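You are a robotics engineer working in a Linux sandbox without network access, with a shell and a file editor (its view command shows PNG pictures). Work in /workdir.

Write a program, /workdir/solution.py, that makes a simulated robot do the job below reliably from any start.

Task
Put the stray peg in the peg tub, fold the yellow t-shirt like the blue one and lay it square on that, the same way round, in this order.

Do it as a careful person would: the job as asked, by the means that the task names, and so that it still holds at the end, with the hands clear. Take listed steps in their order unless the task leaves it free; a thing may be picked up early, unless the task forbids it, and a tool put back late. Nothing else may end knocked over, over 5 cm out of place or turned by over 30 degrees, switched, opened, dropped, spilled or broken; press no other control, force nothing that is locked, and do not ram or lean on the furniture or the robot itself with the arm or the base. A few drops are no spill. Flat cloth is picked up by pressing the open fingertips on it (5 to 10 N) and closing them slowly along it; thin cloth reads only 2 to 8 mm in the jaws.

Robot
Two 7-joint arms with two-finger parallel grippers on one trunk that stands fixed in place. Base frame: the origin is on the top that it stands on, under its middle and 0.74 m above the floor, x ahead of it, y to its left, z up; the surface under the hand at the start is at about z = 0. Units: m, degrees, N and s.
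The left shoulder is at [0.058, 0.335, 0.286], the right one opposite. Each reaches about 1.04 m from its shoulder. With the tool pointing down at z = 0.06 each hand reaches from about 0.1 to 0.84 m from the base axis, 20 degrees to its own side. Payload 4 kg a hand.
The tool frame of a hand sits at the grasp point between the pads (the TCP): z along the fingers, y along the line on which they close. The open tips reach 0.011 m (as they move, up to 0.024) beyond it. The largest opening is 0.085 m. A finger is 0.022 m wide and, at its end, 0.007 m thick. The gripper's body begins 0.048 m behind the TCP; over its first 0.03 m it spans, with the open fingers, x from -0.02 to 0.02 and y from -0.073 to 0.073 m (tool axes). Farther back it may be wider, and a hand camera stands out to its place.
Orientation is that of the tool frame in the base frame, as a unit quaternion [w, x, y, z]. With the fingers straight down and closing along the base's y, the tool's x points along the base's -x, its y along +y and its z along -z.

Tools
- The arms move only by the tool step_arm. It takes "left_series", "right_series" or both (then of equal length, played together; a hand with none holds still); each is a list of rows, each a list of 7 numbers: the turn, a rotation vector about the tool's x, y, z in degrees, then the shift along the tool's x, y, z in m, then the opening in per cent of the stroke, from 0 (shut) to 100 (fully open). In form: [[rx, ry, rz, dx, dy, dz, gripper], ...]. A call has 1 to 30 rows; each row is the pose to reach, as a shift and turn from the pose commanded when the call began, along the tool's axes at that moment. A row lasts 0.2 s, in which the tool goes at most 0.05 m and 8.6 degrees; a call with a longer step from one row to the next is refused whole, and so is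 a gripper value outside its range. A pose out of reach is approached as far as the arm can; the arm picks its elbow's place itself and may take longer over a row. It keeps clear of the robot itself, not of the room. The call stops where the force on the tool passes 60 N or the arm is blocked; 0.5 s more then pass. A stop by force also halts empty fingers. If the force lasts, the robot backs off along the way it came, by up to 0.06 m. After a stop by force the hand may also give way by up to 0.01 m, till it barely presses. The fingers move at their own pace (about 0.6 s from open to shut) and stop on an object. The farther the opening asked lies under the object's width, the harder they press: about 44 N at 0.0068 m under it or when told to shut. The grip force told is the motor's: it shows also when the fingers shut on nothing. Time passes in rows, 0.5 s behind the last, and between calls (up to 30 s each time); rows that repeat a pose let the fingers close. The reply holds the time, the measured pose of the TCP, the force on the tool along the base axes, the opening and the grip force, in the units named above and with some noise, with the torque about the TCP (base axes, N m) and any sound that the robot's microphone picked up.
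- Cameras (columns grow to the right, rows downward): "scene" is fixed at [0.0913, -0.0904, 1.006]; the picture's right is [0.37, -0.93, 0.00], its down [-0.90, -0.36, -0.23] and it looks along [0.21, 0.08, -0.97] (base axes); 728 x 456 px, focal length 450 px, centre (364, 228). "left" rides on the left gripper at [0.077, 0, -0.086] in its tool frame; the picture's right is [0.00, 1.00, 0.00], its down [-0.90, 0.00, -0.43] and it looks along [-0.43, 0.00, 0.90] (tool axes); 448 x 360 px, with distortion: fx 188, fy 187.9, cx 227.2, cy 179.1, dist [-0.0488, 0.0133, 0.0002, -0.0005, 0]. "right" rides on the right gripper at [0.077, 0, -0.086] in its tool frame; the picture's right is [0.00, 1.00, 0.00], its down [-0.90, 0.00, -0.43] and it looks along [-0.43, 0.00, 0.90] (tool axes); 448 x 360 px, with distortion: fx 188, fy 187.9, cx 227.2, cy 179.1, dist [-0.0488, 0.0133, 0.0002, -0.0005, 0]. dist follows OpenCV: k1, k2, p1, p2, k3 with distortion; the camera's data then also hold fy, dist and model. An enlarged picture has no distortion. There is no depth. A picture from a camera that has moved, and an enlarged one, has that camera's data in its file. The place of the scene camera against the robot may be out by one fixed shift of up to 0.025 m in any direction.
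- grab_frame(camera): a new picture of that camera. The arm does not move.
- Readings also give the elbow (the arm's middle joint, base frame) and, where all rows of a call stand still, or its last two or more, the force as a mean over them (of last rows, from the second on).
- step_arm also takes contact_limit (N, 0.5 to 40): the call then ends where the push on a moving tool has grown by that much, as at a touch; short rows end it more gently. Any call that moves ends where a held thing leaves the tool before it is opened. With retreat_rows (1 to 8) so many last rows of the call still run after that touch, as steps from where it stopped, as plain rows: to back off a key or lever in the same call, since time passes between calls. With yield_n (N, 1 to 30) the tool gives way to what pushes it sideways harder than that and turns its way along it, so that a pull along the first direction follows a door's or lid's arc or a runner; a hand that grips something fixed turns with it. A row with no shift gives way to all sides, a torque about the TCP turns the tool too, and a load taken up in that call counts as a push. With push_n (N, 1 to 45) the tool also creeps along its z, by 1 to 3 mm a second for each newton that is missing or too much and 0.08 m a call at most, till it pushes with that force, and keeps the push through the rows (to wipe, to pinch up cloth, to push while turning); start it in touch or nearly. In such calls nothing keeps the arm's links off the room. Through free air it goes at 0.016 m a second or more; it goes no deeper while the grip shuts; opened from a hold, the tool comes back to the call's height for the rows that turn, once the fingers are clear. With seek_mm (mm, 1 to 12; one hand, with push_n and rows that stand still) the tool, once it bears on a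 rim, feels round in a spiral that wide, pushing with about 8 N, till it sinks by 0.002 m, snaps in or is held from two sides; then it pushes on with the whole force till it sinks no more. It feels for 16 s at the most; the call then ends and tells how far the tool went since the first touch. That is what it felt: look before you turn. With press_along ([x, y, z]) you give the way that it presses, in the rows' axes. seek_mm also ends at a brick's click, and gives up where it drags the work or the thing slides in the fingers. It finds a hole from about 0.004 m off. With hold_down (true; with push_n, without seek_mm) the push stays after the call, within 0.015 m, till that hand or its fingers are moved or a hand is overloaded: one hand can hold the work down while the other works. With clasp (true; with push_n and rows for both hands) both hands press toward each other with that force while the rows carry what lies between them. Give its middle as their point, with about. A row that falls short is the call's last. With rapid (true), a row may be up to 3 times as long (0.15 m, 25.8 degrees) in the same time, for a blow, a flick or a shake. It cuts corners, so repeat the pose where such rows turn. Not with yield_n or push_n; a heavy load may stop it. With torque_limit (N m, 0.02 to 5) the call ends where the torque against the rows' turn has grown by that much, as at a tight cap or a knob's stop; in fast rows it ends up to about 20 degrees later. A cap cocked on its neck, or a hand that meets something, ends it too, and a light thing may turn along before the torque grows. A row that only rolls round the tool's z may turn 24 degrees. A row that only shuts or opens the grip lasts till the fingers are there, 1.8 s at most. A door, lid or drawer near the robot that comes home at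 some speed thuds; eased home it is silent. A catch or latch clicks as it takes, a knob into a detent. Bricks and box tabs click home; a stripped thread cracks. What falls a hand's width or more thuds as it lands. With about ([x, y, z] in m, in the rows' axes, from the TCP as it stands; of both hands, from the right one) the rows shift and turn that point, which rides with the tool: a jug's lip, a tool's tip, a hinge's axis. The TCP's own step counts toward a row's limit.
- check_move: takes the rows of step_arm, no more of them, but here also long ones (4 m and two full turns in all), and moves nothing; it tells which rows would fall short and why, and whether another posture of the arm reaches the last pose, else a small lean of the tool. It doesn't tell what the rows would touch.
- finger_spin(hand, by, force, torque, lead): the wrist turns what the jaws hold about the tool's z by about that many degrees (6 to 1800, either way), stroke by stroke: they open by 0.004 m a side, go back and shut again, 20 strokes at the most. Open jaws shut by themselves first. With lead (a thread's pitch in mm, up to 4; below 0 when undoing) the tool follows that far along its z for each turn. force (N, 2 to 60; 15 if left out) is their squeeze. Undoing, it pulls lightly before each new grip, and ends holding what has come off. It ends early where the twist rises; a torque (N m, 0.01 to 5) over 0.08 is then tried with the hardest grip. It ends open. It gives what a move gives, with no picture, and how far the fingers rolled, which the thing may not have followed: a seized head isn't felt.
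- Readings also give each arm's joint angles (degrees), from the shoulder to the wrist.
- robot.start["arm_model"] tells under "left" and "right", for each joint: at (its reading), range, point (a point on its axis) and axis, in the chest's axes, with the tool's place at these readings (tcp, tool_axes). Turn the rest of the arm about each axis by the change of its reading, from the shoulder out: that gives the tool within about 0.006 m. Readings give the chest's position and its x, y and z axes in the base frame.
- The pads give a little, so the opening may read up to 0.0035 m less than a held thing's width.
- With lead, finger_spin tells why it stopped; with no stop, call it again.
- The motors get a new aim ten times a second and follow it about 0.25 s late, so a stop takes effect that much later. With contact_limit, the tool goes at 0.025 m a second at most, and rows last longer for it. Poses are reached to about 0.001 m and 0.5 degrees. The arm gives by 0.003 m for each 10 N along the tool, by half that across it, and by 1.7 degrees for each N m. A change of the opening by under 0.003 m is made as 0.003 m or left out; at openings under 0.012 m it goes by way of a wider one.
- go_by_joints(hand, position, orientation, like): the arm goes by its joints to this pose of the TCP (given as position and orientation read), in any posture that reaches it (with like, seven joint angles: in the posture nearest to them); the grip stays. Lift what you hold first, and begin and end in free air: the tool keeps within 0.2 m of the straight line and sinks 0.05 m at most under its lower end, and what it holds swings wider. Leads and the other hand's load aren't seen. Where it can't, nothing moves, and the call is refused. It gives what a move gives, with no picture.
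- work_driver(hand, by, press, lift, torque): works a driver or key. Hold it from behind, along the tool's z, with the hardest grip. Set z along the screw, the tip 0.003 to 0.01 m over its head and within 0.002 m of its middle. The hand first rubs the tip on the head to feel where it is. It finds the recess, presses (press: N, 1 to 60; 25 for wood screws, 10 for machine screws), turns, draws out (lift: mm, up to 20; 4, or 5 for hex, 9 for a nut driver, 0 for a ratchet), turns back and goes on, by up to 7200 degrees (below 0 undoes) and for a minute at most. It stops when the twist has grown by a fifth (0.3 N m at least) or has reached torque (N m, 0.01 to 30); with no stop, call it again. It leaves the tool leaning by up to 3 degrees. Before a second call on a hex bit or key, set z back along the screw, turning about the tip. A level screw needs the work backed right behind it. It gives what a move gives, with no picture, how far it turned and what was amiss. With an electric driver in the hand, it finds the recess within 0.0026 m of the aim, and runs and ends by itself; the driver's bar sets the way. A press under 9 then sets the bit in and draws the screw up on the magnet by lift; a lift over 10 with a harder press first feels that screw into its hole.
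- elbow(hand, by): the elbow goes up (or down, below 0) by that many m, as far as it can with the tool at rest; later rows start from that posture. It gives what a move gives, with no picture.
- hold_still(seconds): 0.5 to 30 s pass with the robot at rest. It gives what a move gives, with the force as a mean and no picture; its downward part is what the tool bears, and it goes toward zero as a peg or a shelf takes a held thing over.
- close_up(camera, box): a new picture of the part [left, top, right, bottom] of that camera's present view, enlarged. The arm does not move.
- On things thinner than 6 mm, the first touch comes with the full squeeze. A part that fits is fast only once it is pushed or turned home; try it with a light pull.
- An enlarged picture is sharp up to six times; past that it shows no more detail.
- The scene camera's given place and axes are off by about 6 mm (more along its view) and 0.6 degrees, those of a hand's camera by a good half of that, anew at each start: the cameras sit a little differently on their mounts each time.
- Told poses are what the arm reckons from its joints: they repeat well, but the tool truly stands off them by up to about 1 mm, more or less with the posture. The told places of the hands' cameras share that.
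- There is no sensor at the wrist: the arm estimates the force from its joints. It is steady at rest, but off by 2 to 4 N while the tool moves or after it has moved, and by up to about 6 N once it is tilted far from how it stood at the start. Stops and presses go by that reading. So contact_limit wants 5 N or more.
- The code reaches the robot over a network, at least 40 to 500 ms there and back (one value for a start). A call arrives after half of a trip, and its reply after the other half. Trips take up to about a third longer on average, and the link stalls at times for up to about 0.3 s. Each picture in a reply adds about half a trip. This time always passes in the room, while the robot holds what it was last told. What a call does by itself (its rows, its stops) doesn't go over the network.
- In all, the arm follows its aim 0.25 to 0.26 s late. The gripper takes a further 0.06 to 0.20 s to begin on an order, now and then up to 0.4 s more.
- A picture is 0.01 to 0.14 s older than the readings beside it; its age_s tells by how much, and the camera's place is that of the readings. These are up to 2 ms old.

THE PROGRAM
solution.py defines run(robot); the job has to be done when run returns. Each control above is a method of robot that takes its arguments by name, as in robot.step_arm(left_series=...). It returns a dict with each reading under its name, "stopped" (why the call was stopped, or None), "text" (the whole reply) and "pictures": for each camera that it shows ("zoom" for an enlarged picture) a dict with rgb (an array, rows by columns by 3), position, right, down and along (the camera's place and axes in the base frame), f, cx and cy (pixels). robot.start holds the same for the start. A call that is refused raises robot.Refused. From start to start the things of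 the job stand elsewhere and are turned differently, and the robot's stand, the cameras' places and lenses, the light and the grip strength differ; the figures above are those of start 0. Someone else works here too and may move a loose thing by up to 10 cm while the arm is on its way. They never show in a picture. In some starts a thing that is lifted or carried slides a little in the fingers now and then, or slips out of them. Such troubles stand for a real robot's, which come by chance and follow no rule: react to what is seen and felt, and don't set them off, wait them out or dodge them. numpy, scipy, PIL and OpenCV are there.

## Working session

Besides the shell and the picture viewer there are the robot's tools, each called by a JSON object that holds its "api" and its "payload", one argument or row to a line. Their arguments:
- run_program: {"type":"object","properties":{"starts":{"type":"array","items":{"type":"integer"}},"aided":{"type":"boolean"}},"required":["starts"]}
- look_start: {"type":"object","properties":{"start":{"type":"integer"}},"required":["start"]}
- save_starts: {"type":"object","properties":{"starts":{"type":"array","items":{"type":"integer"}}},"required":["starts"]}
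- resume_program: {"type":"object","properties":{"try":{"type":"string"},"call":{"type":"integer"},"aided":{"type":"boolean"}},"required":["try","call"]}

Start 0 reads:
time: 0.0
left_position: [0.4949, 0.2247, 0.3084]
left_orientation: [0.0, -0.001, 1.0, 0.0]
left_contact_force: [0.0, 0.0, 0.0]
left_wrist_torque: [0.0, 0.0, 0.0]
left_finger_gap: 0.0852
left_grip_force: 0.1
left_joint angles: [-25.6, 34.4, -69.1, 81.0, 32.0, 86.0, 137.8]
left_elbow: [0.2659, 0.439, 0.636]
right_position: [0.4262, -0.1727, 0.3078]
right_orientation: [0.0, 0.0, 1.0, 0.0]
right_contact_force: [0.0, 0.0, 0.0]
right_wrist_torque: [0.0, 0.0, 0.0]
right_finger_gap: 0.0852
right_grip_force: 0.1
right_joint angles: [-10.7, 18.2, -45.7, 90.5, 13.3, 76.9, 143.5]
right_elbow: [0.1842, -0.3612, 0.687]
chest position: [-0.0001, 0.0001, 0.2859]
chest axes: [[1.0, 0.0004, 0.0], [-0.0004, 1.0, 0.0], [0.0, 0.0, 1.0]]
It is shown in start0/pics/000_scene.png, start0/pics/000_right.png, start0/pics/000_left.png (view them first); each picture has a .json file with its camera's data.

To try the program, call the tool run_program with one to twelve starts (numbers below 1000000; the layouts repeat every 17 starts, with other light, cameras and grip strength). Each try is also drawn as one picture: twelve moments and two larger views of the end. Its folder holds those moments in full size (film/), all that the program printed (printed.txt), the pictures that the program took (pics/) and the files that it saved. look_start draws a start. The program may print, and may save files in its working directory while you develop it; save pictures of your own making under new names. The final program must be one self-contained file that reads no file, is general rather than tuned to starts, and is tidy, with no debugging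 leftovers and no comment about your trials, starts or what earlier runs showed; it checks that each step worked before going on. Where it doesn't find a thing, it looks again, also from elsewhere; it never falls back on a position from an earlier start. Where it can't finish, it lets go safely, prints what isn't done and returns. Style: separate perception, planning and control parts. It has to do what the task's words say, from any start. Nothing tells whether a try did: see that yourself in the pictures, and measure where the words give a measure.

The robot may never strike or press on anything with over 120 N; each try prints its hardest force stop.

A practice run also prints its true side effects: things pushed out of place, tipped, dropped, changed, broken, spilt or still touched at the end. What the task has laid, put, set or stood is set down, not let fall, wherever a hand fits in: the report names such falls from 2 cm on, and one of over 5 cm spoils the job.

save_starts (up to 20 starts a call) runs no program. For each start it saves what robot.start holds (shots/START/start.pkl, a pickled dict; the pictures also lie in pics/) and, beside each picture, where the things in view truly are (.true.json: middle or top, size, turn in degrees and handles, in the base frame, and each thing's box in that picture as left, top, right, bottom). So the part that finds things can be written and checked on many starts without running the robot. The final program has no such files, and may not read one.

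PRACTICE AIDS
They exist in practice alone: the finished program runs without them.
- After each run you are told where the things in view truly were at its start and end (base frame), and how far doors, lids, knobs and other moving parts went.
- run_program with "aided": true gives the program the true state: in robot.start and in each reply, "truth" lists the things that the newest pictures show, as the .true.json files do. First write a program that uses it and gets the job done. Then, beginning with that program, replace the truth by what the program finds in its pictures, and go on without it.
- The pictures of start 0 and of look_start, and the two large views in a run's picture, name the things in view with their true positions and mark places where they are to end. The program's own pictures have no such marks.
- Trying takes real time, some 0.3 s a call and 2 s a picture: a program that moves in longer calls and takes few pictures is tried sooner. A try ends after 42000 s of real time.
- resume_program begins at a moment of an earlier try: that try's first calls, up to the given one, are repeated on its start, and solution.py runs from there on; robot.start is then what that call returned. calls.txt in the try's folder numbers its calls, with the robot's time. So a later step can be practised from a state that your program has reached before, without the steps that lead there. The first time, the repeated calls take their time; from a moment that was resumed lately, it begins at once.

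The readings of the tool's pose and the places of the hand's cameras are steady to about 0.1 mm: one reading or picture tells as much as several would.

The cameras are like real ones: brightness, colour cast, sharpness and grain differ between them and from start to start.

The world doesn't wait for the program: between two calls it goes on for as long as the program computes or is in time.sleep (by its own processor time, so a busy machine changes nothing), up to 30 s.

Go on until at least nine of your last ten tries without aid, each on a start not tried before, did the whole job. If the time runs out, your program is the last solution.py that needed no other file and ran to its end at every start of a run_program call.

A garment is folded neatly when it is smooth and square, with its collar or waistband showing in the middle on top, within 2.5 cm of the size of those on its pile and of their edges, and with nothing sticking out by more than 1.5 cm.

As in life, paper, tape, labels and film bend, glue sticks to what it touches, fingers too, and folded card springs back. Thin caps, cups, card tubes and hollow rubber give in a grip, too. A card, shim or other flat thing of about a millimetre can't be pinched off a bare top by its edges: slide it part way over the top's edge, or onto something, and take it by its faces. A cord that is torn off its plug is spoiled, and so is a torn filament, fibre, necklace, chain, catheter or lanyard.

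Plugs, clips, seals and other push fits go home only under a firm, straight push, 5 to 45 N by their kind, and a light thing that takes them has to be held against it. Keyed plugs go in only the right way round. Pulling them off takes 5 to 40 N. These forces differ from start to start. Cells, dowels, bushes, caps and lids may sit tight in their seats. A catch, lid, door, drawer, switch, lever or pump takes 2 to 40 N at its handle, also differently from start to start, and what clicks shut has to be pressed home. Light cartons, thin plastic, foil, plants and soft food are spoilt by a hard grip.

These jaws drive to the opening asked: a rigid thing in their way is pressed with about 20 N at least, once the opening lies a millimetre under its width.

```bash
cd /workdir; ls -laR . | head -50; cat start0/pics/*.json; nproc; free -g; python3 -c "import sys, numpy, scipy, cv2; print(sys.version, numpy.__version__, scipy.__version__, cv2.__version__)"
```

```text
.:
total 16
drwxr-xr-x  4 agent agent 4096 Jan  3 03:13 .
drwxr-xr-x 22 root  root  4096 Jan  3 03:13 ..
drwxr-xr-x  2 agent agent 4096 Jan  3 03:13 pics
drwxr-xr-x  3 agent agent 4096 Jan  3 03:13 start0

./pics:
total 8
drwxr-xr-x 2 agent agent 4096 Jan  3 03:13 .
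drwxr-xr-x 4 agent agent 4096 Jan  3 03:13 ..

./start0:
total 12
drwxr-xr-x 3 agent agent 4096 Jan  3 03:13 .
drwxr-xr-x 4 agent agent 4096 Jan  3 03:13 ..
drwxr-xr-x 2 agent agent 4096 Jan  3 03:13 pics

./start0/pics:
total 804
drwxr-xr-x 2 agent agent   4096 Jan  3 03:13 .
drwxr-xr-x 3 agent agent   4096 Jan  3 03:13 ..
-rw-r--r-- 1 agent agent    274 Jan  1  1970 000_left.json
-rw-r--r-- 1 agent agent 230726 Jan  1  1970 000_left.png
-rw-r--r-- 1 agent agent    274 Jan  1  1970 000_right.json
-rw-r--r-- 1 agent agent 173192 Jan  1  1970 000_right.png
-rw-r--r-- 1 agent agent    196 Jan  1  1970 000_scene.json
-rw-r--r-- 1 agent agent 393117 Jan  1  1970 000_scene.png
{"position": [0.4193, 0.2241, 0.3937], "right": [-0.0021, 1.0, 0.0018], "down": [0.9024, 0.0011, 0.4308], "along": [0.4308, 0.0025, -0.9024], "f": 188.0, "cx": 227.2, "cy": 179.1, "fy": 187.9, "dist": [-0.0488, 0.0133, 0.0002, -0.0005, 0], "model": "radial", "age_s": 0.024}{"position": [0.3495, -0.173, 0.3932], "right": [-0.0012, 1.0, 0.0014], "down": [0.9027, 0.0005, 0.4304], "along": [0.4304, 0.0018, -0.9027], "f": 188.0, "cx": 227.2, "cy": 179.1, "fy": 187.9, "dist": [-0.0488, 0.0133, 0.0002, -0.0005, 0], "model": "radial", "age_s": 0.031}{"position": [0.0913, -0.0904, 1.006], "right": [0.373, -0.9278, 0.0], "down": [-0.9037, -0.3633, -0.2265], "along": [0.2101, 0.0845, -0.974], "f": 450.3, "cx": 364.0, "cy": 228.0, "age_s": 0.079}2
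               total        used        free      shared  buff/cache   available
Mem:               3           0           3           0           0           3
Swap:              0           0           0
3.13.15 (main, Aug  5 2026, 12:25:43) [GCC 15.3.0] 2.3.5 1.16.1 4.12.0
```

View /workdir/start0/pics/000_scene.png

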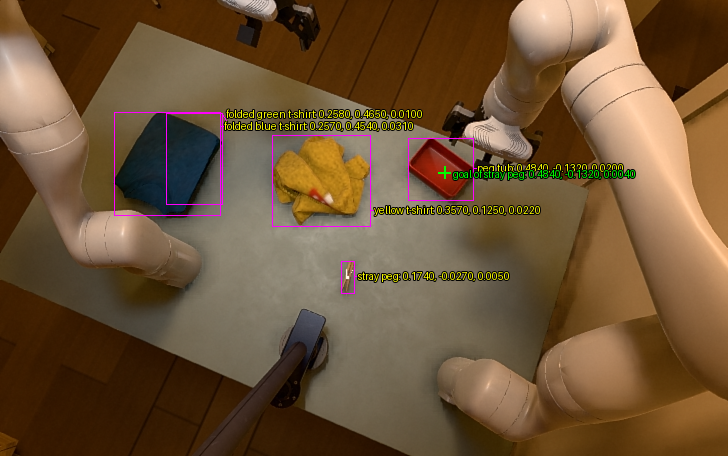

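View /workdir/start0/pics/000_right.png

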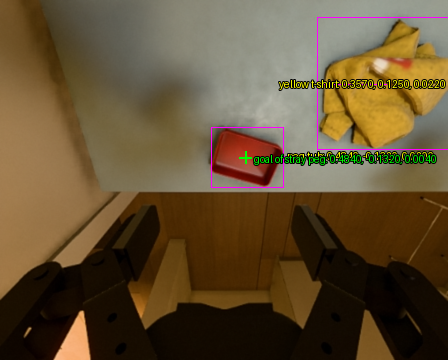

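View /workdir/start0/pics/000_left.png

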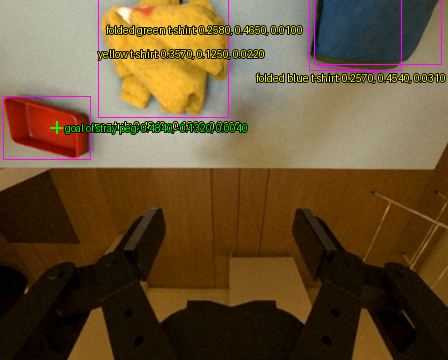

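{"api": "save_starts", "payload": {
  "starts": [0,1,2,3,4,5,6,7,8,9,10,11,12,13,14,15,16]
}}

```text
shots/0: start.pkl, pics/000_scene.true.json, pics/000_right.true.json, pics/000_left.true.json
shots/1: start.pkl, pics/000_scene.true.json, pics/000_right.true.json, pics/000_left.true.json
shots/2: start.pkl, pics/000_scene.true.json, pics/000_right.true.json, pics/000_left.true.json
shots/3: start.pkl, pics/000_scene.true.json, pics/000_right.true.json, pics/000_left.true.json
shots/4: start.pkl, pics/000_scene.true.json, pics/000_right.true.json, pics/000_left.true.json
shots/5: start.pkl, pics/000_scene.true.json, pics/000_right.true.json, pics/000_left.true.json
shots/6: start.pkl, pics/000_scene.true.json, pics/000_right.true.json, pics/000_left.true.json
shots/7: start.pkl, pics/000_scene.true.json, pics/000_right.true.json, pics/000_left.true.json
shots/8: start.pkl, pics/000_scene.true.json, pics/000_right.true.json, pics/000_left.true.json
shots/9: start.pkl, pics/000_scene.true.json, pics/000_right.true.json, pics/000_left.true.json
shots/10: start.pkl, pics/000_scene.true.json, pics/000_right.true.json, pics/000_left.true.json
shots/11: start.pkl, pics/000_scene.true.json, pics/000_right.true.json, pics/000_left.true.json
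shots/12: start.pkl, pics/000_scene.true.json, pics/000_right.true.json, pics/000_left.true.json
shots/13: start.pkl, pics/000_scene.true.json, pics/000_right.true.json, pics/000_left.true.json
shots/14: start.pkl, pics/000_scene.true.json, pics/000_right.true.json, pics/000_left.true.json
shots/15: start.pkl, pics/000_scene.true.json, pics/000_right.true.json, pics/000_left.true.json
shots/16: start.pkl, pics/000_scene.true.json, pics/000_right.true.json, pics/000_left.true.json
```

```bash
cd /workdir; ls shots/0 shots/0/pics; cat shots/0/pics/000_scene.true.json; echo; python3 -c "
import pickle
d=pickle.load(open('shots/0/start.pkl','rb'))
for k,v in d.items():
    if k=='pictures':
        for c,p in v.items(): print(c,{a:(b if a!='rgb' else b.shape) for a,b in p.items()})
    else: print(k,v)
"
python3 - <<'E'
import cv2, numpy as np, pickle
ims=[pickle.load(open(f'/workdir/shots/{i}/start.pkl','rb'))['pictures']['scene']['rgb'][:,:,::-1] for i in range(17)]
print([i.shape for i in ims])
ims=[cv2.resize(i,(728,456)) for i in ims]
ims.append(np.zeros_like(ims[0]))
for k in range(3):
    s=ims[k*6:k*6+6]
    cv2.imwrite(f'/workdir/pics/m{k}.png',np.vstack([np.hstack(s[0:2]),np.hstack(s[2:4]),np.hstack(s[4:6])]))
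E
```

```text
shots/0:
pics
start.pkl

shots/0/pics:
000_left.json
000_left.png
000_left.true.json
000_right.json
000_right.png
000_right.true.json
000_scene.json
000_scene.png
000_scene.true.json
{"time_s": 0.0, "things": [{"name": "stray peg", "centre": [0.174, -0.027, 0.005], "size": [0.072, 0.012, 0.01], "yaw": 8.0, "tilt": 0, "foot_top_z": [0.0, 0.01], "box": [341, 261, 354, 293]}, {"name": "peg tub", "top": [0.484, -0.132, 0.004], "size": [0.124, 0.084], "yaw": 73.0}, {"name": "yellow t-shirt", "centre": [0.357, 0.125, 0.022], "corners": [[0.311, 0.019, 0.02], [0.431, 0.021, 0.015], [0.46, 0.168, 0.002], [0.302, 0.208, 0.01]], "top_z": 0.07, "own_corners": [[0.407, 0.113, 0.005], [0.387, 0.111, 0.002], [0.341, 0.191, 0.001], [0.409, 0.022, 0.001]], "lies_open": 0.23, "neck": [0.296, 0.1, 0.002], "box": [272, 135, 370, 226]}, {"name": "peg tub", "centre": [0.484, -0.132, 0.02], "size": [0.13, 0.09, 0.04], "yaw": 73.0, "tilt": 0, "foot_top_z": [0.0, 0.04], "box": [408, 138, 473, 200]}, {"name": "folded blue t-shirt", "centre": [0.257, 0.454, 0.031], "size": [0.189, 0.229, 0.021], "yaw": 88.0, "tilt": 0, "foot_top_z": [0.021, 0.042], "box": [114, 112, 220, 215]}, {"name": "folded green t-shirt", "centre": [0.258, 0.465, 0.01], "size": [0.189, 0.229, 0.021], "yaw": 86.0, "tilt": 0, "foot_top_z": [-0.002, 0.022], "box": [166, 113, 222, 204]}]}
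stopped None
text time: 0.0
left_position: [0.4949, 0.2247, 0.3084]
left_orientation: [0.0, -0.001, 1.0, 0.0]
left_contact_force: [0.0, 0.0, 0.0]
left_wrist_torque: [0.0, 0.0, 0.0]
left_finger_gap: 0.0852
left_grip_force: 0.1
left_joint angles: [-25.6, 34.4, -69.1, 81.0, 32.0, 86.0, 137.8]
left_elbow: [0.2659, 0.439, 0.636]
right_position: [0.4262, -0.1727, 0.3078]
right_orientation: [0.0, 0.0, 1.0, 0.0]
right_contact_force: [0.0, 0.0, 0.0]
right_wrist_torque: [0.0, 0.0, 0.0]
right_finger_gap: 0.0852
right_grip_force: 0.1
right_joint angles: [-10.7, 18.2, -45.7, 90.5, 13.3, 76.9, 143.5]
right_elbow: [0.1842, -0.3612, 0.687]
chest position: [-0.0001, 0.0001, 0.2859]
chest axes: [[1.0, 0.0004, 0.0], [-0.0004, 1.0, 0.0], [0.0, 0.0, 1.0]]
time 0.0
left_position [0.4949, 0.2247, 0.3084]
left_orientation [0.0, -0.001, 1.0, 0.0]
left_contact_force [0.0, 0.0, 0.0]
left_wrist_torque [0.0, 0.0, 0.0]
left_finger_gap 0.0852
left_grip_force 0.1
left_joint angles [-25.6, 34.4, -69.1, 81.0, 32.0, 86.0, 137.8]
left_elbow [0.2659, 0.439, 0.636]
right_position [0.4262, -0.1727, 0.3078]
right_orientation [0.0, 0.0, 1.0, 0.0]
right_contact_force [0.0, 0.0, 0.0]
right_wrist_torque [0.0, 0.0, 0.0]
right_finger_gap 0.0852
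right_grip_force 0.1
right_joint angles [-10.7, 18.2, -45.7, 90.5, 13.3, 76.9, 143.5]
right_elbow [0.1842, -0.3612, 0.687]
chest position [-0.0001, 0.0001, 0.2859]
chest axes [[1.0, 0.0004, 0.0], [-0.0004, 1.0, 0.0], [0.0, 0.0, 1.0]]
scene {'position': array([ 0.0913, -0.0904,  1.006 ]), 'right': array([ 0.373 , -0.9278,  0.    ]), 'down': array([-0.9037, -0.3633, -0.2265]), 'along': array([ 0.2101,  0.0845, -0.974 ]), 'f': 450.3, 'cx': 364.0, 'cy': 228.0, 'age_s': 0.079, 'rgb': (456, 728, 3)}
right {'position': array([ 0.3495, -0.173 ,  0.3932]), 'right': array([-0.0012,  1.    ,  0.0014]), 'down': array([9.027e-01, 5.000e-04, 4.304e-01]), 'along': array([ 0.4304,  0.0018, -0.9027]), 'f': 188.0, 'cx': 227.2, 'cy': 179.1, 'fy': 187.9, 'dist': array([-0.0488,  0.0133,  0.0002, -0.0005,  0.    ]), 'model': 'radial', 'age_s': 0.031, 'rgb': (360, 448, 3)}
left {'position': array([0.4193, 0.2241, 0.3937]), 'right': array([-0.0021,  1.    ,  0.0018]), 'down': array([0.9024, 0.0011, 0.4308]), 'along': array([ 0.4308,  0.0025, -0.9024]), 'f': 188.0, 'cx': 227.2, 'cy': 179.1, 'fy': 187.9, 'dist': array([-0.0488,  0.0133,  0.0002, -0.0005,  0.    ]), 'model': 'radial', 'age_s': 0.024, 'rgb': (360, 448, 3)}
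arm_model {'left': {'at': [-25.56, 34.42, -69.13, 80.96, 31.99, 86.02, 137.84], 'range': [[-175.0, 175.0], [-126.0, 126.0], [-175.0, 175.0], [2.0, 145.0], [-175.0, 175.0], [-117.0, 117.0], [-175.0, 175.0]], 'point': [[0.06, 0.33, -0.1283], [0.0577, 0.3348, 0.0], [0.1622, 0.3919, 0.1736], [0.266, 0.439, 0.3505], [0.4168, 0.2954, 0.3394], [0.4951, 0.2245, 0.3321], [0.495, 0.2244, 0.1646]], 'axis': [[0.0, 0.0, -1.0], [-0.4315, 0.9021, 0.0], [0.5099, 0.2439, 0.8249], [0.5417, 0.654, -0.5281], [0.7401, -0.669, -0.0693], [0.6706, 0.7418, 0.0004], [0.0003, 0.0002, -1.0]], 'slides': [False, False, False, False, False, False, False], 'tcp': [0.4951, 0.2244, 0.0226], 'tool_axes': [[-1.0, -0.0009, -0.0003], [-0.0009, 1.0, 0.0002], [0.0003, 0.0002, -1.0]]}, 'right': {'at': [-10.71, 18.23, -45.69, 90.45, 13.28, 76.93, 143.45], 'range': [[-175.0, 175.0], [-126.0, 126.0], [-175.0, 175.0], [2.0, 145.0], [-175.0, 175.0], [-117.0, 117.0], [-175.0, 175.0]], 'point': [[0.06, -0.33, -0.1283], [0.059, -0.3353, 0.0], [0.1225, -0.3538, 0.1999], [0.1837, -0.3608, 0.4011], [0.3434, -0.2347, 0.3554], [0.4261, -0.1731, 0.3315], [0.426, -0.1729, 0.164]], 'axis': [[0.0, 0.0, 1.0], [0.1858, 0.9826, 0.0], [-0.3074, 0.0581, -0.9498], [-0.5381, 0.8126, 0.2239], [-0.7824, -0.5803, 0.226], [-0.5957, 0.8032, 0.0002], [0.0, -0.0002, 1.0]], 'slides': [False, False, False, False, False, False, False], 'tcp': [0.426, -0.1729, 0.022], 'tool_axes': [[-1.0, -0.0003, 0.0], [-0.0003, 1.0, 0.0002], [0.0, 0.0002, -1.0]]}}
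[(456, 728, 3), (456, 728, 3), (456, 728, 3), (456, 728, 3), (456, 728, 3), (456, 728, 3), (456, 728, 3), (456, 728, 3), (456, 728, 3), (456, 728, 3), (456, 728, 3), (456, 728, 3), (456, 728, 3), (456, 728, 3), (456, 728, 3), (456, 728, 3), (456, 728, 3)]
```

View /workdir/pics/m0.png

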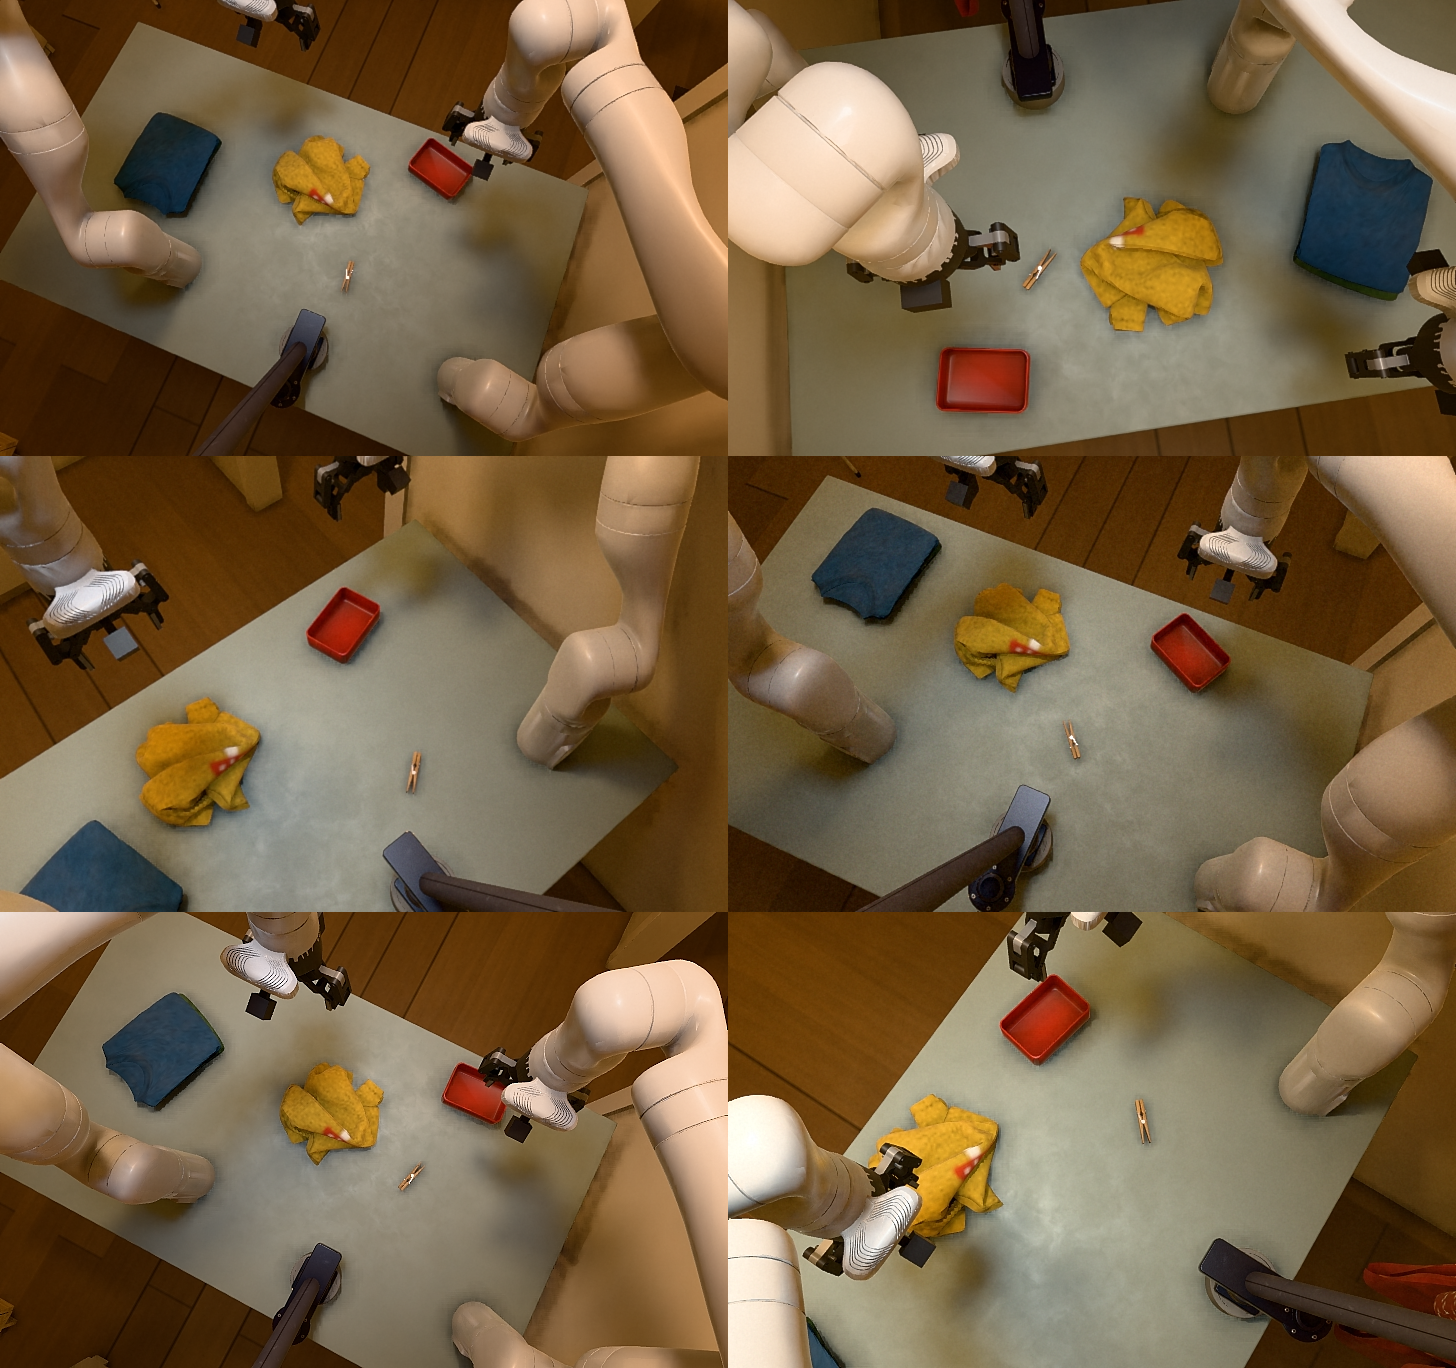

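View /workdir/pics/m1.png

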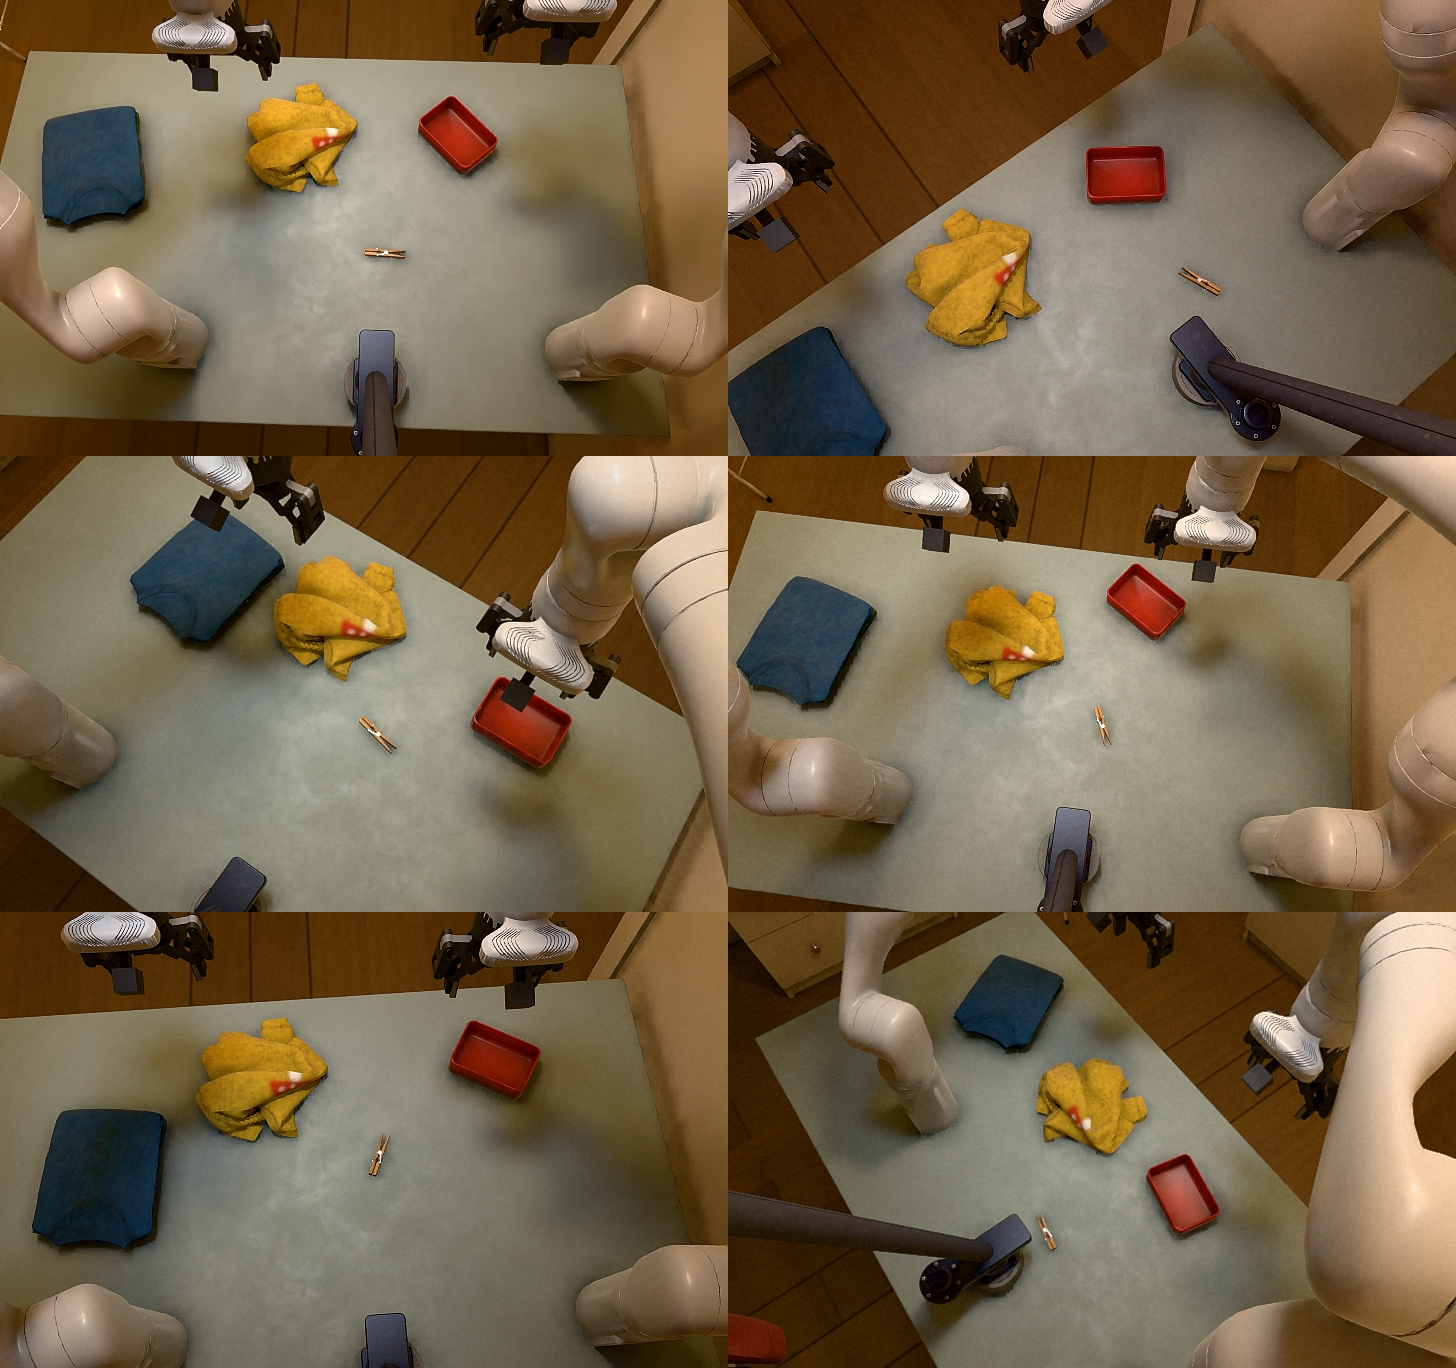

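View /workdir/pics/m2.png

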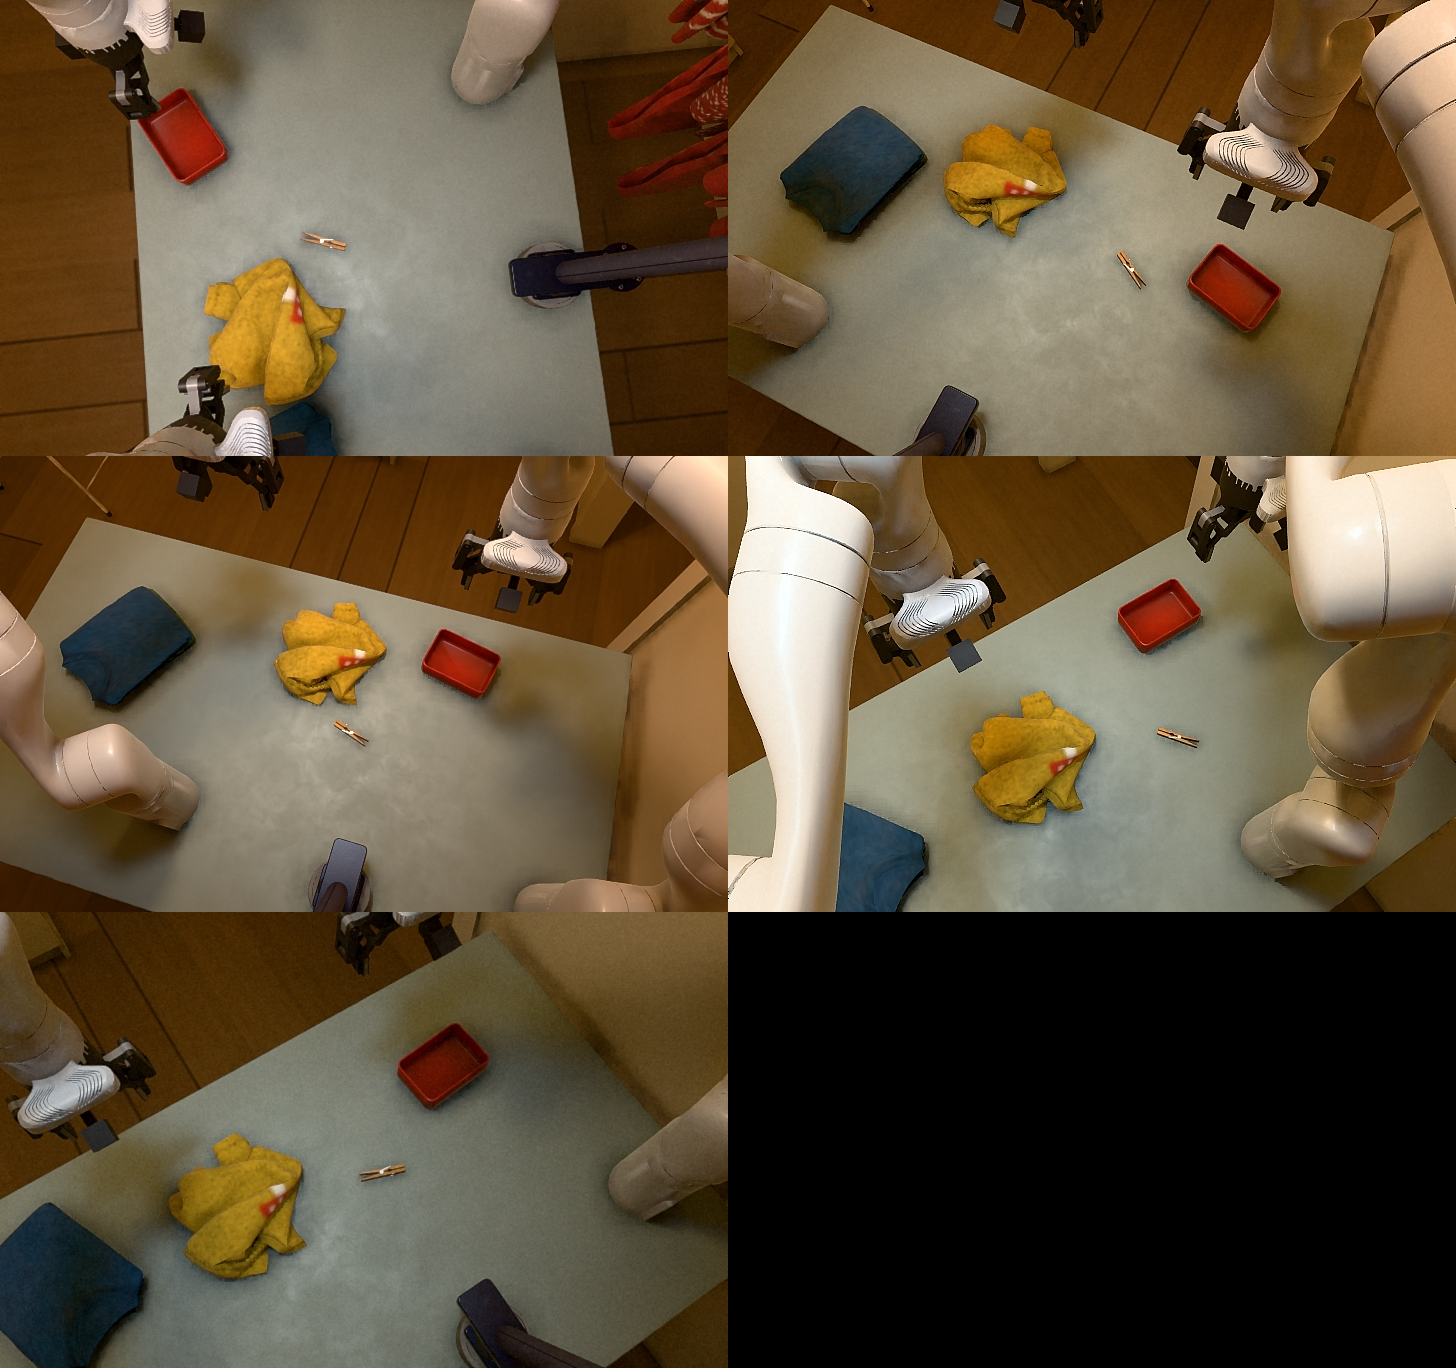

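```bash
cd /workdir; python3 - <<'E'
import json, pickle, numpy as np
for i in range(17):
    th={}
    for c in ['scene','left','right']:
        for t in json.load(open(f'shots/{i}/pics/000_{c}.true.json'))['things']:
            th.setdefault(t['name']+('_top' if 'top' in t else ''),t)
    d=pickle.load(open(f'shots/{i}/start.pkl','rb'))
    s=d['pictures']['scene']
    print(i,'cam',s['position'],s['along'],s['f'], 'L',d['left_position'],'R',d['right_position'], d['chest position'])
    for n,t in th.items():
        if n=='peg tub_top': continue
        if n=='yellow t-shirt': print('   ',n,t['centre'],t['own_corners'],t['neck'],t['lies_open'],t['top_z'])
        else: print('   ',n,t.get('centre'),t.get('size'),t.get('yaw'))
E
```

```text
0 cam [ 0.0913 -0.0904  1.006 ] [ 0.2101  0.0845 -0.974 ] 450.3 L [0.4949, 0.2247, 0.3084] R [0.4262, -0.1727, 0.3078] [-0.0001, 0.0001, 0.2859]
    stray peg [0.174, -0.027, 0.005] [0.072, 0.012, 0.01] 8.0
    yellow t-shirt [0.357, 0.125, 0.022] [[0.407, 0.113, 0.005], [0.387, 0.111, 0.002], [0.341, 0.191, 0.001], [0.409, 0.022, 0.001]] [0.296, 0.1, 0.002] 0.23 0.07
    peg tub [0.484, -0.132, 0.02] [0.13, 0.09, 0.04] 73.0
    folded blue t-shirt [0.257, 0.454, 0.031] [0.189, 0.229, 0.021] 88.0
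    folded green t-shirt [0.258, 0.465, 0.01] [0.189, 0.229, 0.021] 86.0
1 cam [0.4927 0.0145 0.9851] [-0.2241  0.0311 -0.9741] 625.6 L [0.5166, 0.3555, 0.2866] R [0.3624, -0.1002, 0.3609] [-0.0, -0.0002, 0.2857]
    stray peg [0.318, -0.033, 0.005] [0.072, 0.012, 0.01] -45.0
    yellow t-shirt [0.33, 0.151, 0.022] [[0.383, 0.151, 0.005], [0.363, 0.145, 0.002], [0.3, 0.211, 0.001], [0.406, 0.063, 0.001]] [0.278, 0.112, 0.002] 0.23 0.069
    folded blue t-shirt [0.307, 0.48, 0.031] [0.189, 0.229, 0.021] 62.0
    folded green t-shirt [0.314, 0.482, 0.01] [0.189, 0.229, 0.021] 60.0
    peg tub [0.473, -0.133, 0.02] [0.13, 0.09, 0.04] 80.0
2 cam [-0.0254  0.1464  0.9651] [ 0.3426 -0.267  -0.9007] 586.9 L [0.435, 0.1485, 0.347] R [0.4806, -0.2533, 0.2855] [0.0002, -0.0002, 0.286]
    stray peg [0.154, -0.113, 0.005] [0.072, 0.012, 0.01] -50.0
    yellow t-shirt [0.387, 0.171, 0.022] [[0.439, 0.171, 0.005], [0.419, 0.165, 0.002], [0.356, 0.232, 0.001], [0.461, 0.083, 0.001]] [0.334, 0.132, 0.002] 0.22 0.07
    peg tub [0.451, -0.191, 0.02] [0.13, 0.09, 0.04] 109.0
    folded blue t-shirt [0.283, 0.395, 0.031] [0.189, 0.229, 0.021] 105.0
    folded green t-shirt [0.281, 0.397, 0.01] [0.189, 0.229, 0.021] 102.0
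3 cam [-0.0368 -0.1329  0.9491] [ 0.3278  0.1378 -0.9346] 547.5 L [0.4164, 0.1956, 0.2974] R [0.4353, -0.1498, 0.2608] [-0.0001, 0.0002, 0.2858]
    stray peg [0.191, -0.005, 0.005] [0.072, 0.012, 0.01] -140.0
    yellow t-shirt [0.331, 0.186, 0.022] [[0.381, 0.199, 0.005], [0.364, 0.188, 0.002], [0.286, 0.237, 0.001], [0.425, 0.119, 0.001]] [0.289, 0.136, 0.002] 0.23 0.07
    peg tub [0.424, -0.144, 0.02] [0.13, 0.09, 0.04] 62.0
    folded blue t-shirt [0.363, 0.488, 0.031] [0.189, 0.229, 0.021] 84.0
    folded green t-shirt [0.366, 0.501, 0.01] [0.189, 0.229, 0.021] 82.0
4 cam [0.1881 0.0026 0.9762] [ 0.1193  0.0614 -0.991 ] 454.7 L [0.4127, 0.2016, 0.3455] R [0.4349, -0.1507, 0.2894] [-0.0002, 0.0, 0.2858]
    stray peg [0.272, -0.082, 0.005] [0.072, 0.012, 0.01] 164.0
    yellow t-shirt [0.312, 0.137, 0.022] [[0.364, 0.137, 0.005], [0.344, 0.131, 0.002], [0.283, 0.199, 0.001], [0.385, 0.048, 0.001]] [0.258, 0.1, 0.002] 0.23 0.07
    peg tub [0.491, -0.126, 0.02] [0.13, 0.09, 0.04] 93.0
5 cam [0.177  0.1065 0.9782] [ 0.1226 -0.1946 -0.9732] 626.4 L [0.4216, 0.184, 0.269] R [0.4219, -0.1823, 0.3257] [-0.0, 0.0001, 0.2859]
    stray peg [0.254, -0.136, 0.005] [0.072, 0.012, 0.01] -48.0
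    yellow t-shirt [0.481, 0.109, 0.022] [[0.532, 0.1, 0.005], [0.512, 0.097, 0.002], [0.462, 0.174, 0.001], [0.54, 0.009, 0.001]] [0.422, 0.08, 0.002] 0.23 0.069
    peg tub [0.477, -0.192, 0.02] [0.13, 0.09, 0.04] 79.0
    folded blue t-shirt [0.443, 0.5, 0.031] [0.189, 0.229, 0.021] 72.0
    folded green t-shirt [0.448, 0.506, 0.01] [0.189, 0.229, 0.021] 69.0
6 cam [-0.0192  0.0147  0.9572] [ 0.3136  0.0059 -0.9495] 547.4 L [0.4065, 0.2161, 0.2808] R [0.4222, -0.1838, 0.33] [0.0001, -0.0001, 0.2856]
    stray peg [0.223, -0.012, 0.005] [0.072, 0.012, 0.01] 88.0
    yellow t-shirt [0.434, 0.157, 0.022] [[0.48, 0.181, 0.005], [0.466, 0.167, 0.002], [0.379, 0.197, 0.001], [0.541, 0.114, 0.001]] [0.405, 0.098, 0.002] 0.23 0.07
    peg tub [0.451, -0.142, 0.02] [0.13, 0.09, 0.04] 42.0
    folded blue t-shirt [0.37, 0.526, 0.031] [0.189, 0.229, 0.021] 102.0
    folded green t-shirt [0.368, 0.528, 0.01] [0.189, 0.229, 0.021] 99.0
7 cam [0.0399 0.1897 0.9911] [ 0.2395 -0.1865 -0.9528] 619.1 L [0.4424, 0.316, 0.3258] R [0.4544, -0.0666, 0.2776] [-0.0001, -0.0, 0.2858]
    stray peg [0.114, -0.088, 0.005] [0.072, 0.012, 0.01] -159.0
    yellow t-shirt [0.331, 0.202, 0.022] [[0.382, 0.216, 0.005], [0.364, 0.204, 0.002], [0.286, 0.253, 0.001], [0.427, 0.137, 0.001]] [0.29, 0.151, 0.002] 0.23 0.07
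    peg tub [0.327, -0.102, 0.02] [0.13, 0.09, 0.04] 55.0
    folded blue t-shirt [0.312, 0.512, 0.031] [0.189, 0.229, 0.021] 87.0
    folded green t-shirt [0.314, 0.523, 0.01] [0.189, 0.229, 0.021] 84.0
8 cam [ 0.122  -0.1559  0.9383] [ 0.284   0.1917 -0.9395] 626.4 L [0.4182, 0.1918, 0.305] R [0.429, -0.1636, 0.2861] [-0.0001, 0.0001, 0.2857]
    stray peg [0.335, -0.024, 0.005] [0.072, 0.012, 0.01] 78.0
    yellow t-shirt [0.465, 0.144, 0.022] [[0.512, 0.167, 0.005], [0.497, 0.153, 0.002], [0.412, 0.186, 0.001], [0.57, 0.097, 0.001]] [0.434, 0.087, 0.002] 0.23 0.07
    peg tub [0.469, -0.197, 0.02] [0.13, 0.09, 0.04] 91.0
    folded blue t-shirt [0.4, 0.362, 0.031] [0.189, 0.229, 0.021] 84.0
    folded green t-shirt [0.402, 0.376, 0.01] [0.189, 0.229, 0.021] 81.0
9 cam [ 0.0203 -0.0208  0.9455] [ 0.2755  0.0333 -0.9607] 529.1 L [0.4173, 0.1922, 0.2975] R [0.4428, -0.1247, 0.2574] [0.0001, -0.0, 0.2858]
    stray peg [0.228, -0.028, 0.005] [0.072, 0.012, 0.01] 23.0
    yellow t-shirt [0.365, 0.178, 0.022] [[0.417, 0.178, 0.005], [0.397, 0.172, 0.002], [0.336, 0.24, 0.001], [0.438, 0.089, 0.001]] [0.311, 0.141, 0.002] 0.23 0.07
    peg tub [0.472, -0.08, 0.02] [0.13, 0.09, 0.04] 55.0
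    folded blue t-shirt [0.31, 0.526, 0.031] [0.189, 0.229, 0.021] 75.0
10 cam [0.022  0.0326 0.9563] [ 0.3288 -0.0225 -0.9441] 626.4 L [0.4829, 0.2475, 0.3022] R [0.4335, -0.1538, 0.3075] [-0.0, -0.0002, 0.2857]
    stray peg [0.327, -0.015, 0.005] [0.072, 0.012, 0.01] 157.0
    yellow t-shirt [0.465, 0.177, 0.022] [[0.515, 0.192, 0.005], [0.498, 0.18, 0.002], [0.419, 0.227, 0.001], [0.562, 0.114, 0.001]] [0.425, 0.125, 0.002] 0.23 0.07
    peg tub [0.473, -0.218, 0.02] [0.13, 0.09, 0.04] 59.0
    folded blue t-shirt [0.316, 0.416, 0.031] [0.189, 0.229, 0.021] 84.0
    folded green t-shirt [0.318, 0.43, 0.01] [0.189, 0.229, 0.021] 81.0
11 cam [ 0.0237 -0.224   0.935 ] [ 0.247   0.3333 -0.9099] 515.8 L [0.4833, 0.2484, 0.2703] R [0.4474, -0.1064, 0.3254] [0.0, -0.0001, 0.2857]
    stray peg [0.104, -0.005, 0.005] [0.072, 0.012, 0.01] -100.0
    yellow t-shirt [0.315, 0.164, 0.022] [[0.367, 0.159, 0.005], [0.347, 0.155, 0.002], [0.292, 0.228, 0.001], [0.381, 0.069, 0.001]] [0.259, 0.132, 0.002] 0.23 0.069
    peg tub [0.346, -0.099, 0.02] [0.13, 0.09, 0.04] -102.0
    folded blue t-shirt [0.324, 0.459, 0.031] [0.189, 0.229, 0.021] 118.0
    folded green t-shirt [0.322, 0.471, 0.01] [0.189, 0.229, 0.021] 116.0
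12 cam [0.2972 0.0076 0.9956] [-0.0125 -0.1146 -0.9933] 626.4 L [0.4408, 0.1316, 0.3238] R [0.5138, -0.2922, 0.2547] [-0.0, 0.0001, 0.2857]
    stray peg [0.337, -0.089, 0.005] [0.072, 0.012, 0.01] 159.0
    yellow t-shirt [0.424, 0.048, 0.022] [[0.476, 0.047, 0.005], [0.456, 0.041, 0.002], [0.395, 0.11, 0.001], [0.496, -0.042, 0.001]] [0.37, 0.012, 0.002] 0.23 0.07
    peg tub [0.538, -0.273, 0.02] [0.13, 0.09, 0.04] 118.0
    folded blue t-shirt [0.44, 0.259, 0.031] [0.189, 0.229, 0.021] 108.0
13 cam [ 0.1064 -0.1779  0.9146] [ 0.3211  0.1537 -0.9345] 548.5 L [0.5376, 0.0813, 0.3168] R [0.4021, -0.2242, 0.3618] [-0.0001, 0.0001, 0.2858]
    stray peg [0.368, -0.135, 0.005] [0.072, 0.012, 0.01] 58.0
    yellow t-shirt [0.422, 0.146, 0.022] [[0.47, 0.167, 0.005], [0.455, 0.153, 0.002], [0.371, 0.191, 0.001], [0.526, 0.095, 0.001]] [0.389, 0.09, 0.002] 0.23 0.07
    peg tub [0.406, -0.301, 0.02] [0.13, 0.09, 0.04] 75.0
14 cam [ 0.0247 -0.0463  0.9443] [ 0.3526  0.1039 -0.93  ] 522.5 L [0.4632, 0.2833, 0.3538] R [0.4454, -0.1103, 0.309] [0.0, -0.0001, 0.286]
    stray peg [0.267, 0.063, 0.005] [0.072, 0.012, 0.01] 72.0
    yellow t-shirt [0.401, 0.154, 0.022] [[0.446, 0.181, 0.005], [0.433, 0.165, 0.002], [0.344, 0.19, 0.001], [0.511, 0.117, 0.001]] [0.376, 0.094, 0.002] 0.23 0.07
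    peg tub [0.454, -0.102, 0.02] [0.13, 0.09, 0.04] 77.0
    folded blue t-shirt [0.305, 0.532, 0.031] [0.189, 0.229, 0.021] 61.0
15 cam [ 0.1116 -0.0266  0.9583] [ 0.3118 -0.1966 -0.9296] 577.9 L [0.4568, -0.0519, 0.3631] R [0.4302, -0.4562, 0.284] [0.0, -0.0001, 0.2858]
    stray peg [0.281, -0.307, 0.005] [0.072, 0.012, 0.01] 38.0
    yellow t-shirt [0.376, -0.072, 0.022] [[0.428, -0.071, 0.005], [0.408, -0.078, 0.002], [0.345, -0.012, 0.001], [0.451, -0.16, 0.001]] [0.323, -0.111, 0.002] 0.23 0.069
    peg tub [0.486, -0.406, 0.02] [0.13, 0.09, 0.04] 90.0
16 cam [0.0893 0.1684 0.9439] [ 0.2842 -0.179  -0.9419] 626.4 L [0.468, 0.2767, 0.273] R [0.4466, -0.1109, 0.3211] [0.0, 0.0002, 0.2859]
    stray peg [0.293, -0.005, 0.005] [0.072, 0.012, 0.01] -109.0
    yellow t-shirt [0.357, 0.214, 0.022] [[0.408, 0.228, 0.005], [0.39, 0.216, 0.002], [0.313, 0.265, 0.001], [0.452, 0.148, 0.001]] [0.316, 0.163, 0.002] 0.23 0.07
    peg tub [0.39, -0.185, 0.02] [0.13, 0.09, 0.04] 95.0
    folded blue t-shirt [0.394, 0.489, 0.031] [0.189, 0.229, 0.021] 110.0
    folded green t-shirt [0.392, 0.495, 0.01] [0.189, 0.229, 0.021] 108.0
```

```bash
mkdir -p /workdir/dev; cd /workdir; cat > solution.py <<'E'
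import numpy as np, time
from scipy.spatial.transform import Rotation as Rot

def quat_R(q): return Rot.from_quat([q[1],q[2],q[3],q[0]])
def down(yaw): return Rot.from_euler('z',yaw,degrees=True)*quat_R([0,0,1,0])

def run(robot):
    st=robot.start
    tr={t['name']:t for t in st['truth'] if 'centre' in t}
    print(st['truth'])
    def move(st,goals):
        n=1; 
        for h,(p,R,g) in goals.items():
            p0=np.array(st[h+'_position']);R0=quat_R(st[h+'_orientation'])
            n=max(n,int(np.linalg.norm(p-p0)/0.045)+1,int(np.degrees((R0.inv()*R).magnitude())/8)+1)
        kw={}
        for h,(p,R,g) in goals.items():
            p0=np.array(st[h+'_position']);R0=quat_R(st[h+'_orientation'])
            rv=(R0.inv()*R).as_rotvec(degrees=True); d=R0.inv().apply(p-p0)
            kw[h+'_series']=[[*(rv*k/n),*(d*k/n),g] for k in range(1,n+1)]
        r=robot.step_arm(**kw); print(r['text']); print(list(r['pictures'])); return r
    b=np.array(tr['folded blue t-shirt']['centre']); y=np.array(tr['yellow t-shirt']['centre'])
    tilt=Rot.from_euler('y',25,degrees=True)
    st=move(st,{'left':(np.array([b[0]+0.03,b[1],0.2]),tilt*down(0),100),'right':(np.array([y[0]+0.03,y[1]-0.05,0.2]),tilt*down(0),100)})
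    r=robot.close_up(camera='left',box=[100,40,350,240]); print(r['text'],{k:(v if k!='rgb' else v.shape) for k,v in r['pictures']['zoom'].items()})
    r=robot.close_up(camera='right',box=[130,40,380,240])
    st=move(st,{'left':(np.array([0.3,0.6,0.4]),down(0),100),'right':(np.array([0.3,-0.35,0.4]),down(0),100)})
    r=robot.close_up(camera='scene',box=[110,100,230,220]); print(r['text'],{k:(v if k!='rgb' else v.shape) for k,v in r['pictures']['zoom'].items()})
    r=robot.close_up(camera='scene',box=[260,120,380,240])
    r=robot.grab_frame(camera='scene'); print(r['text'], r['truth'])
E
```

```text
(no output)
```

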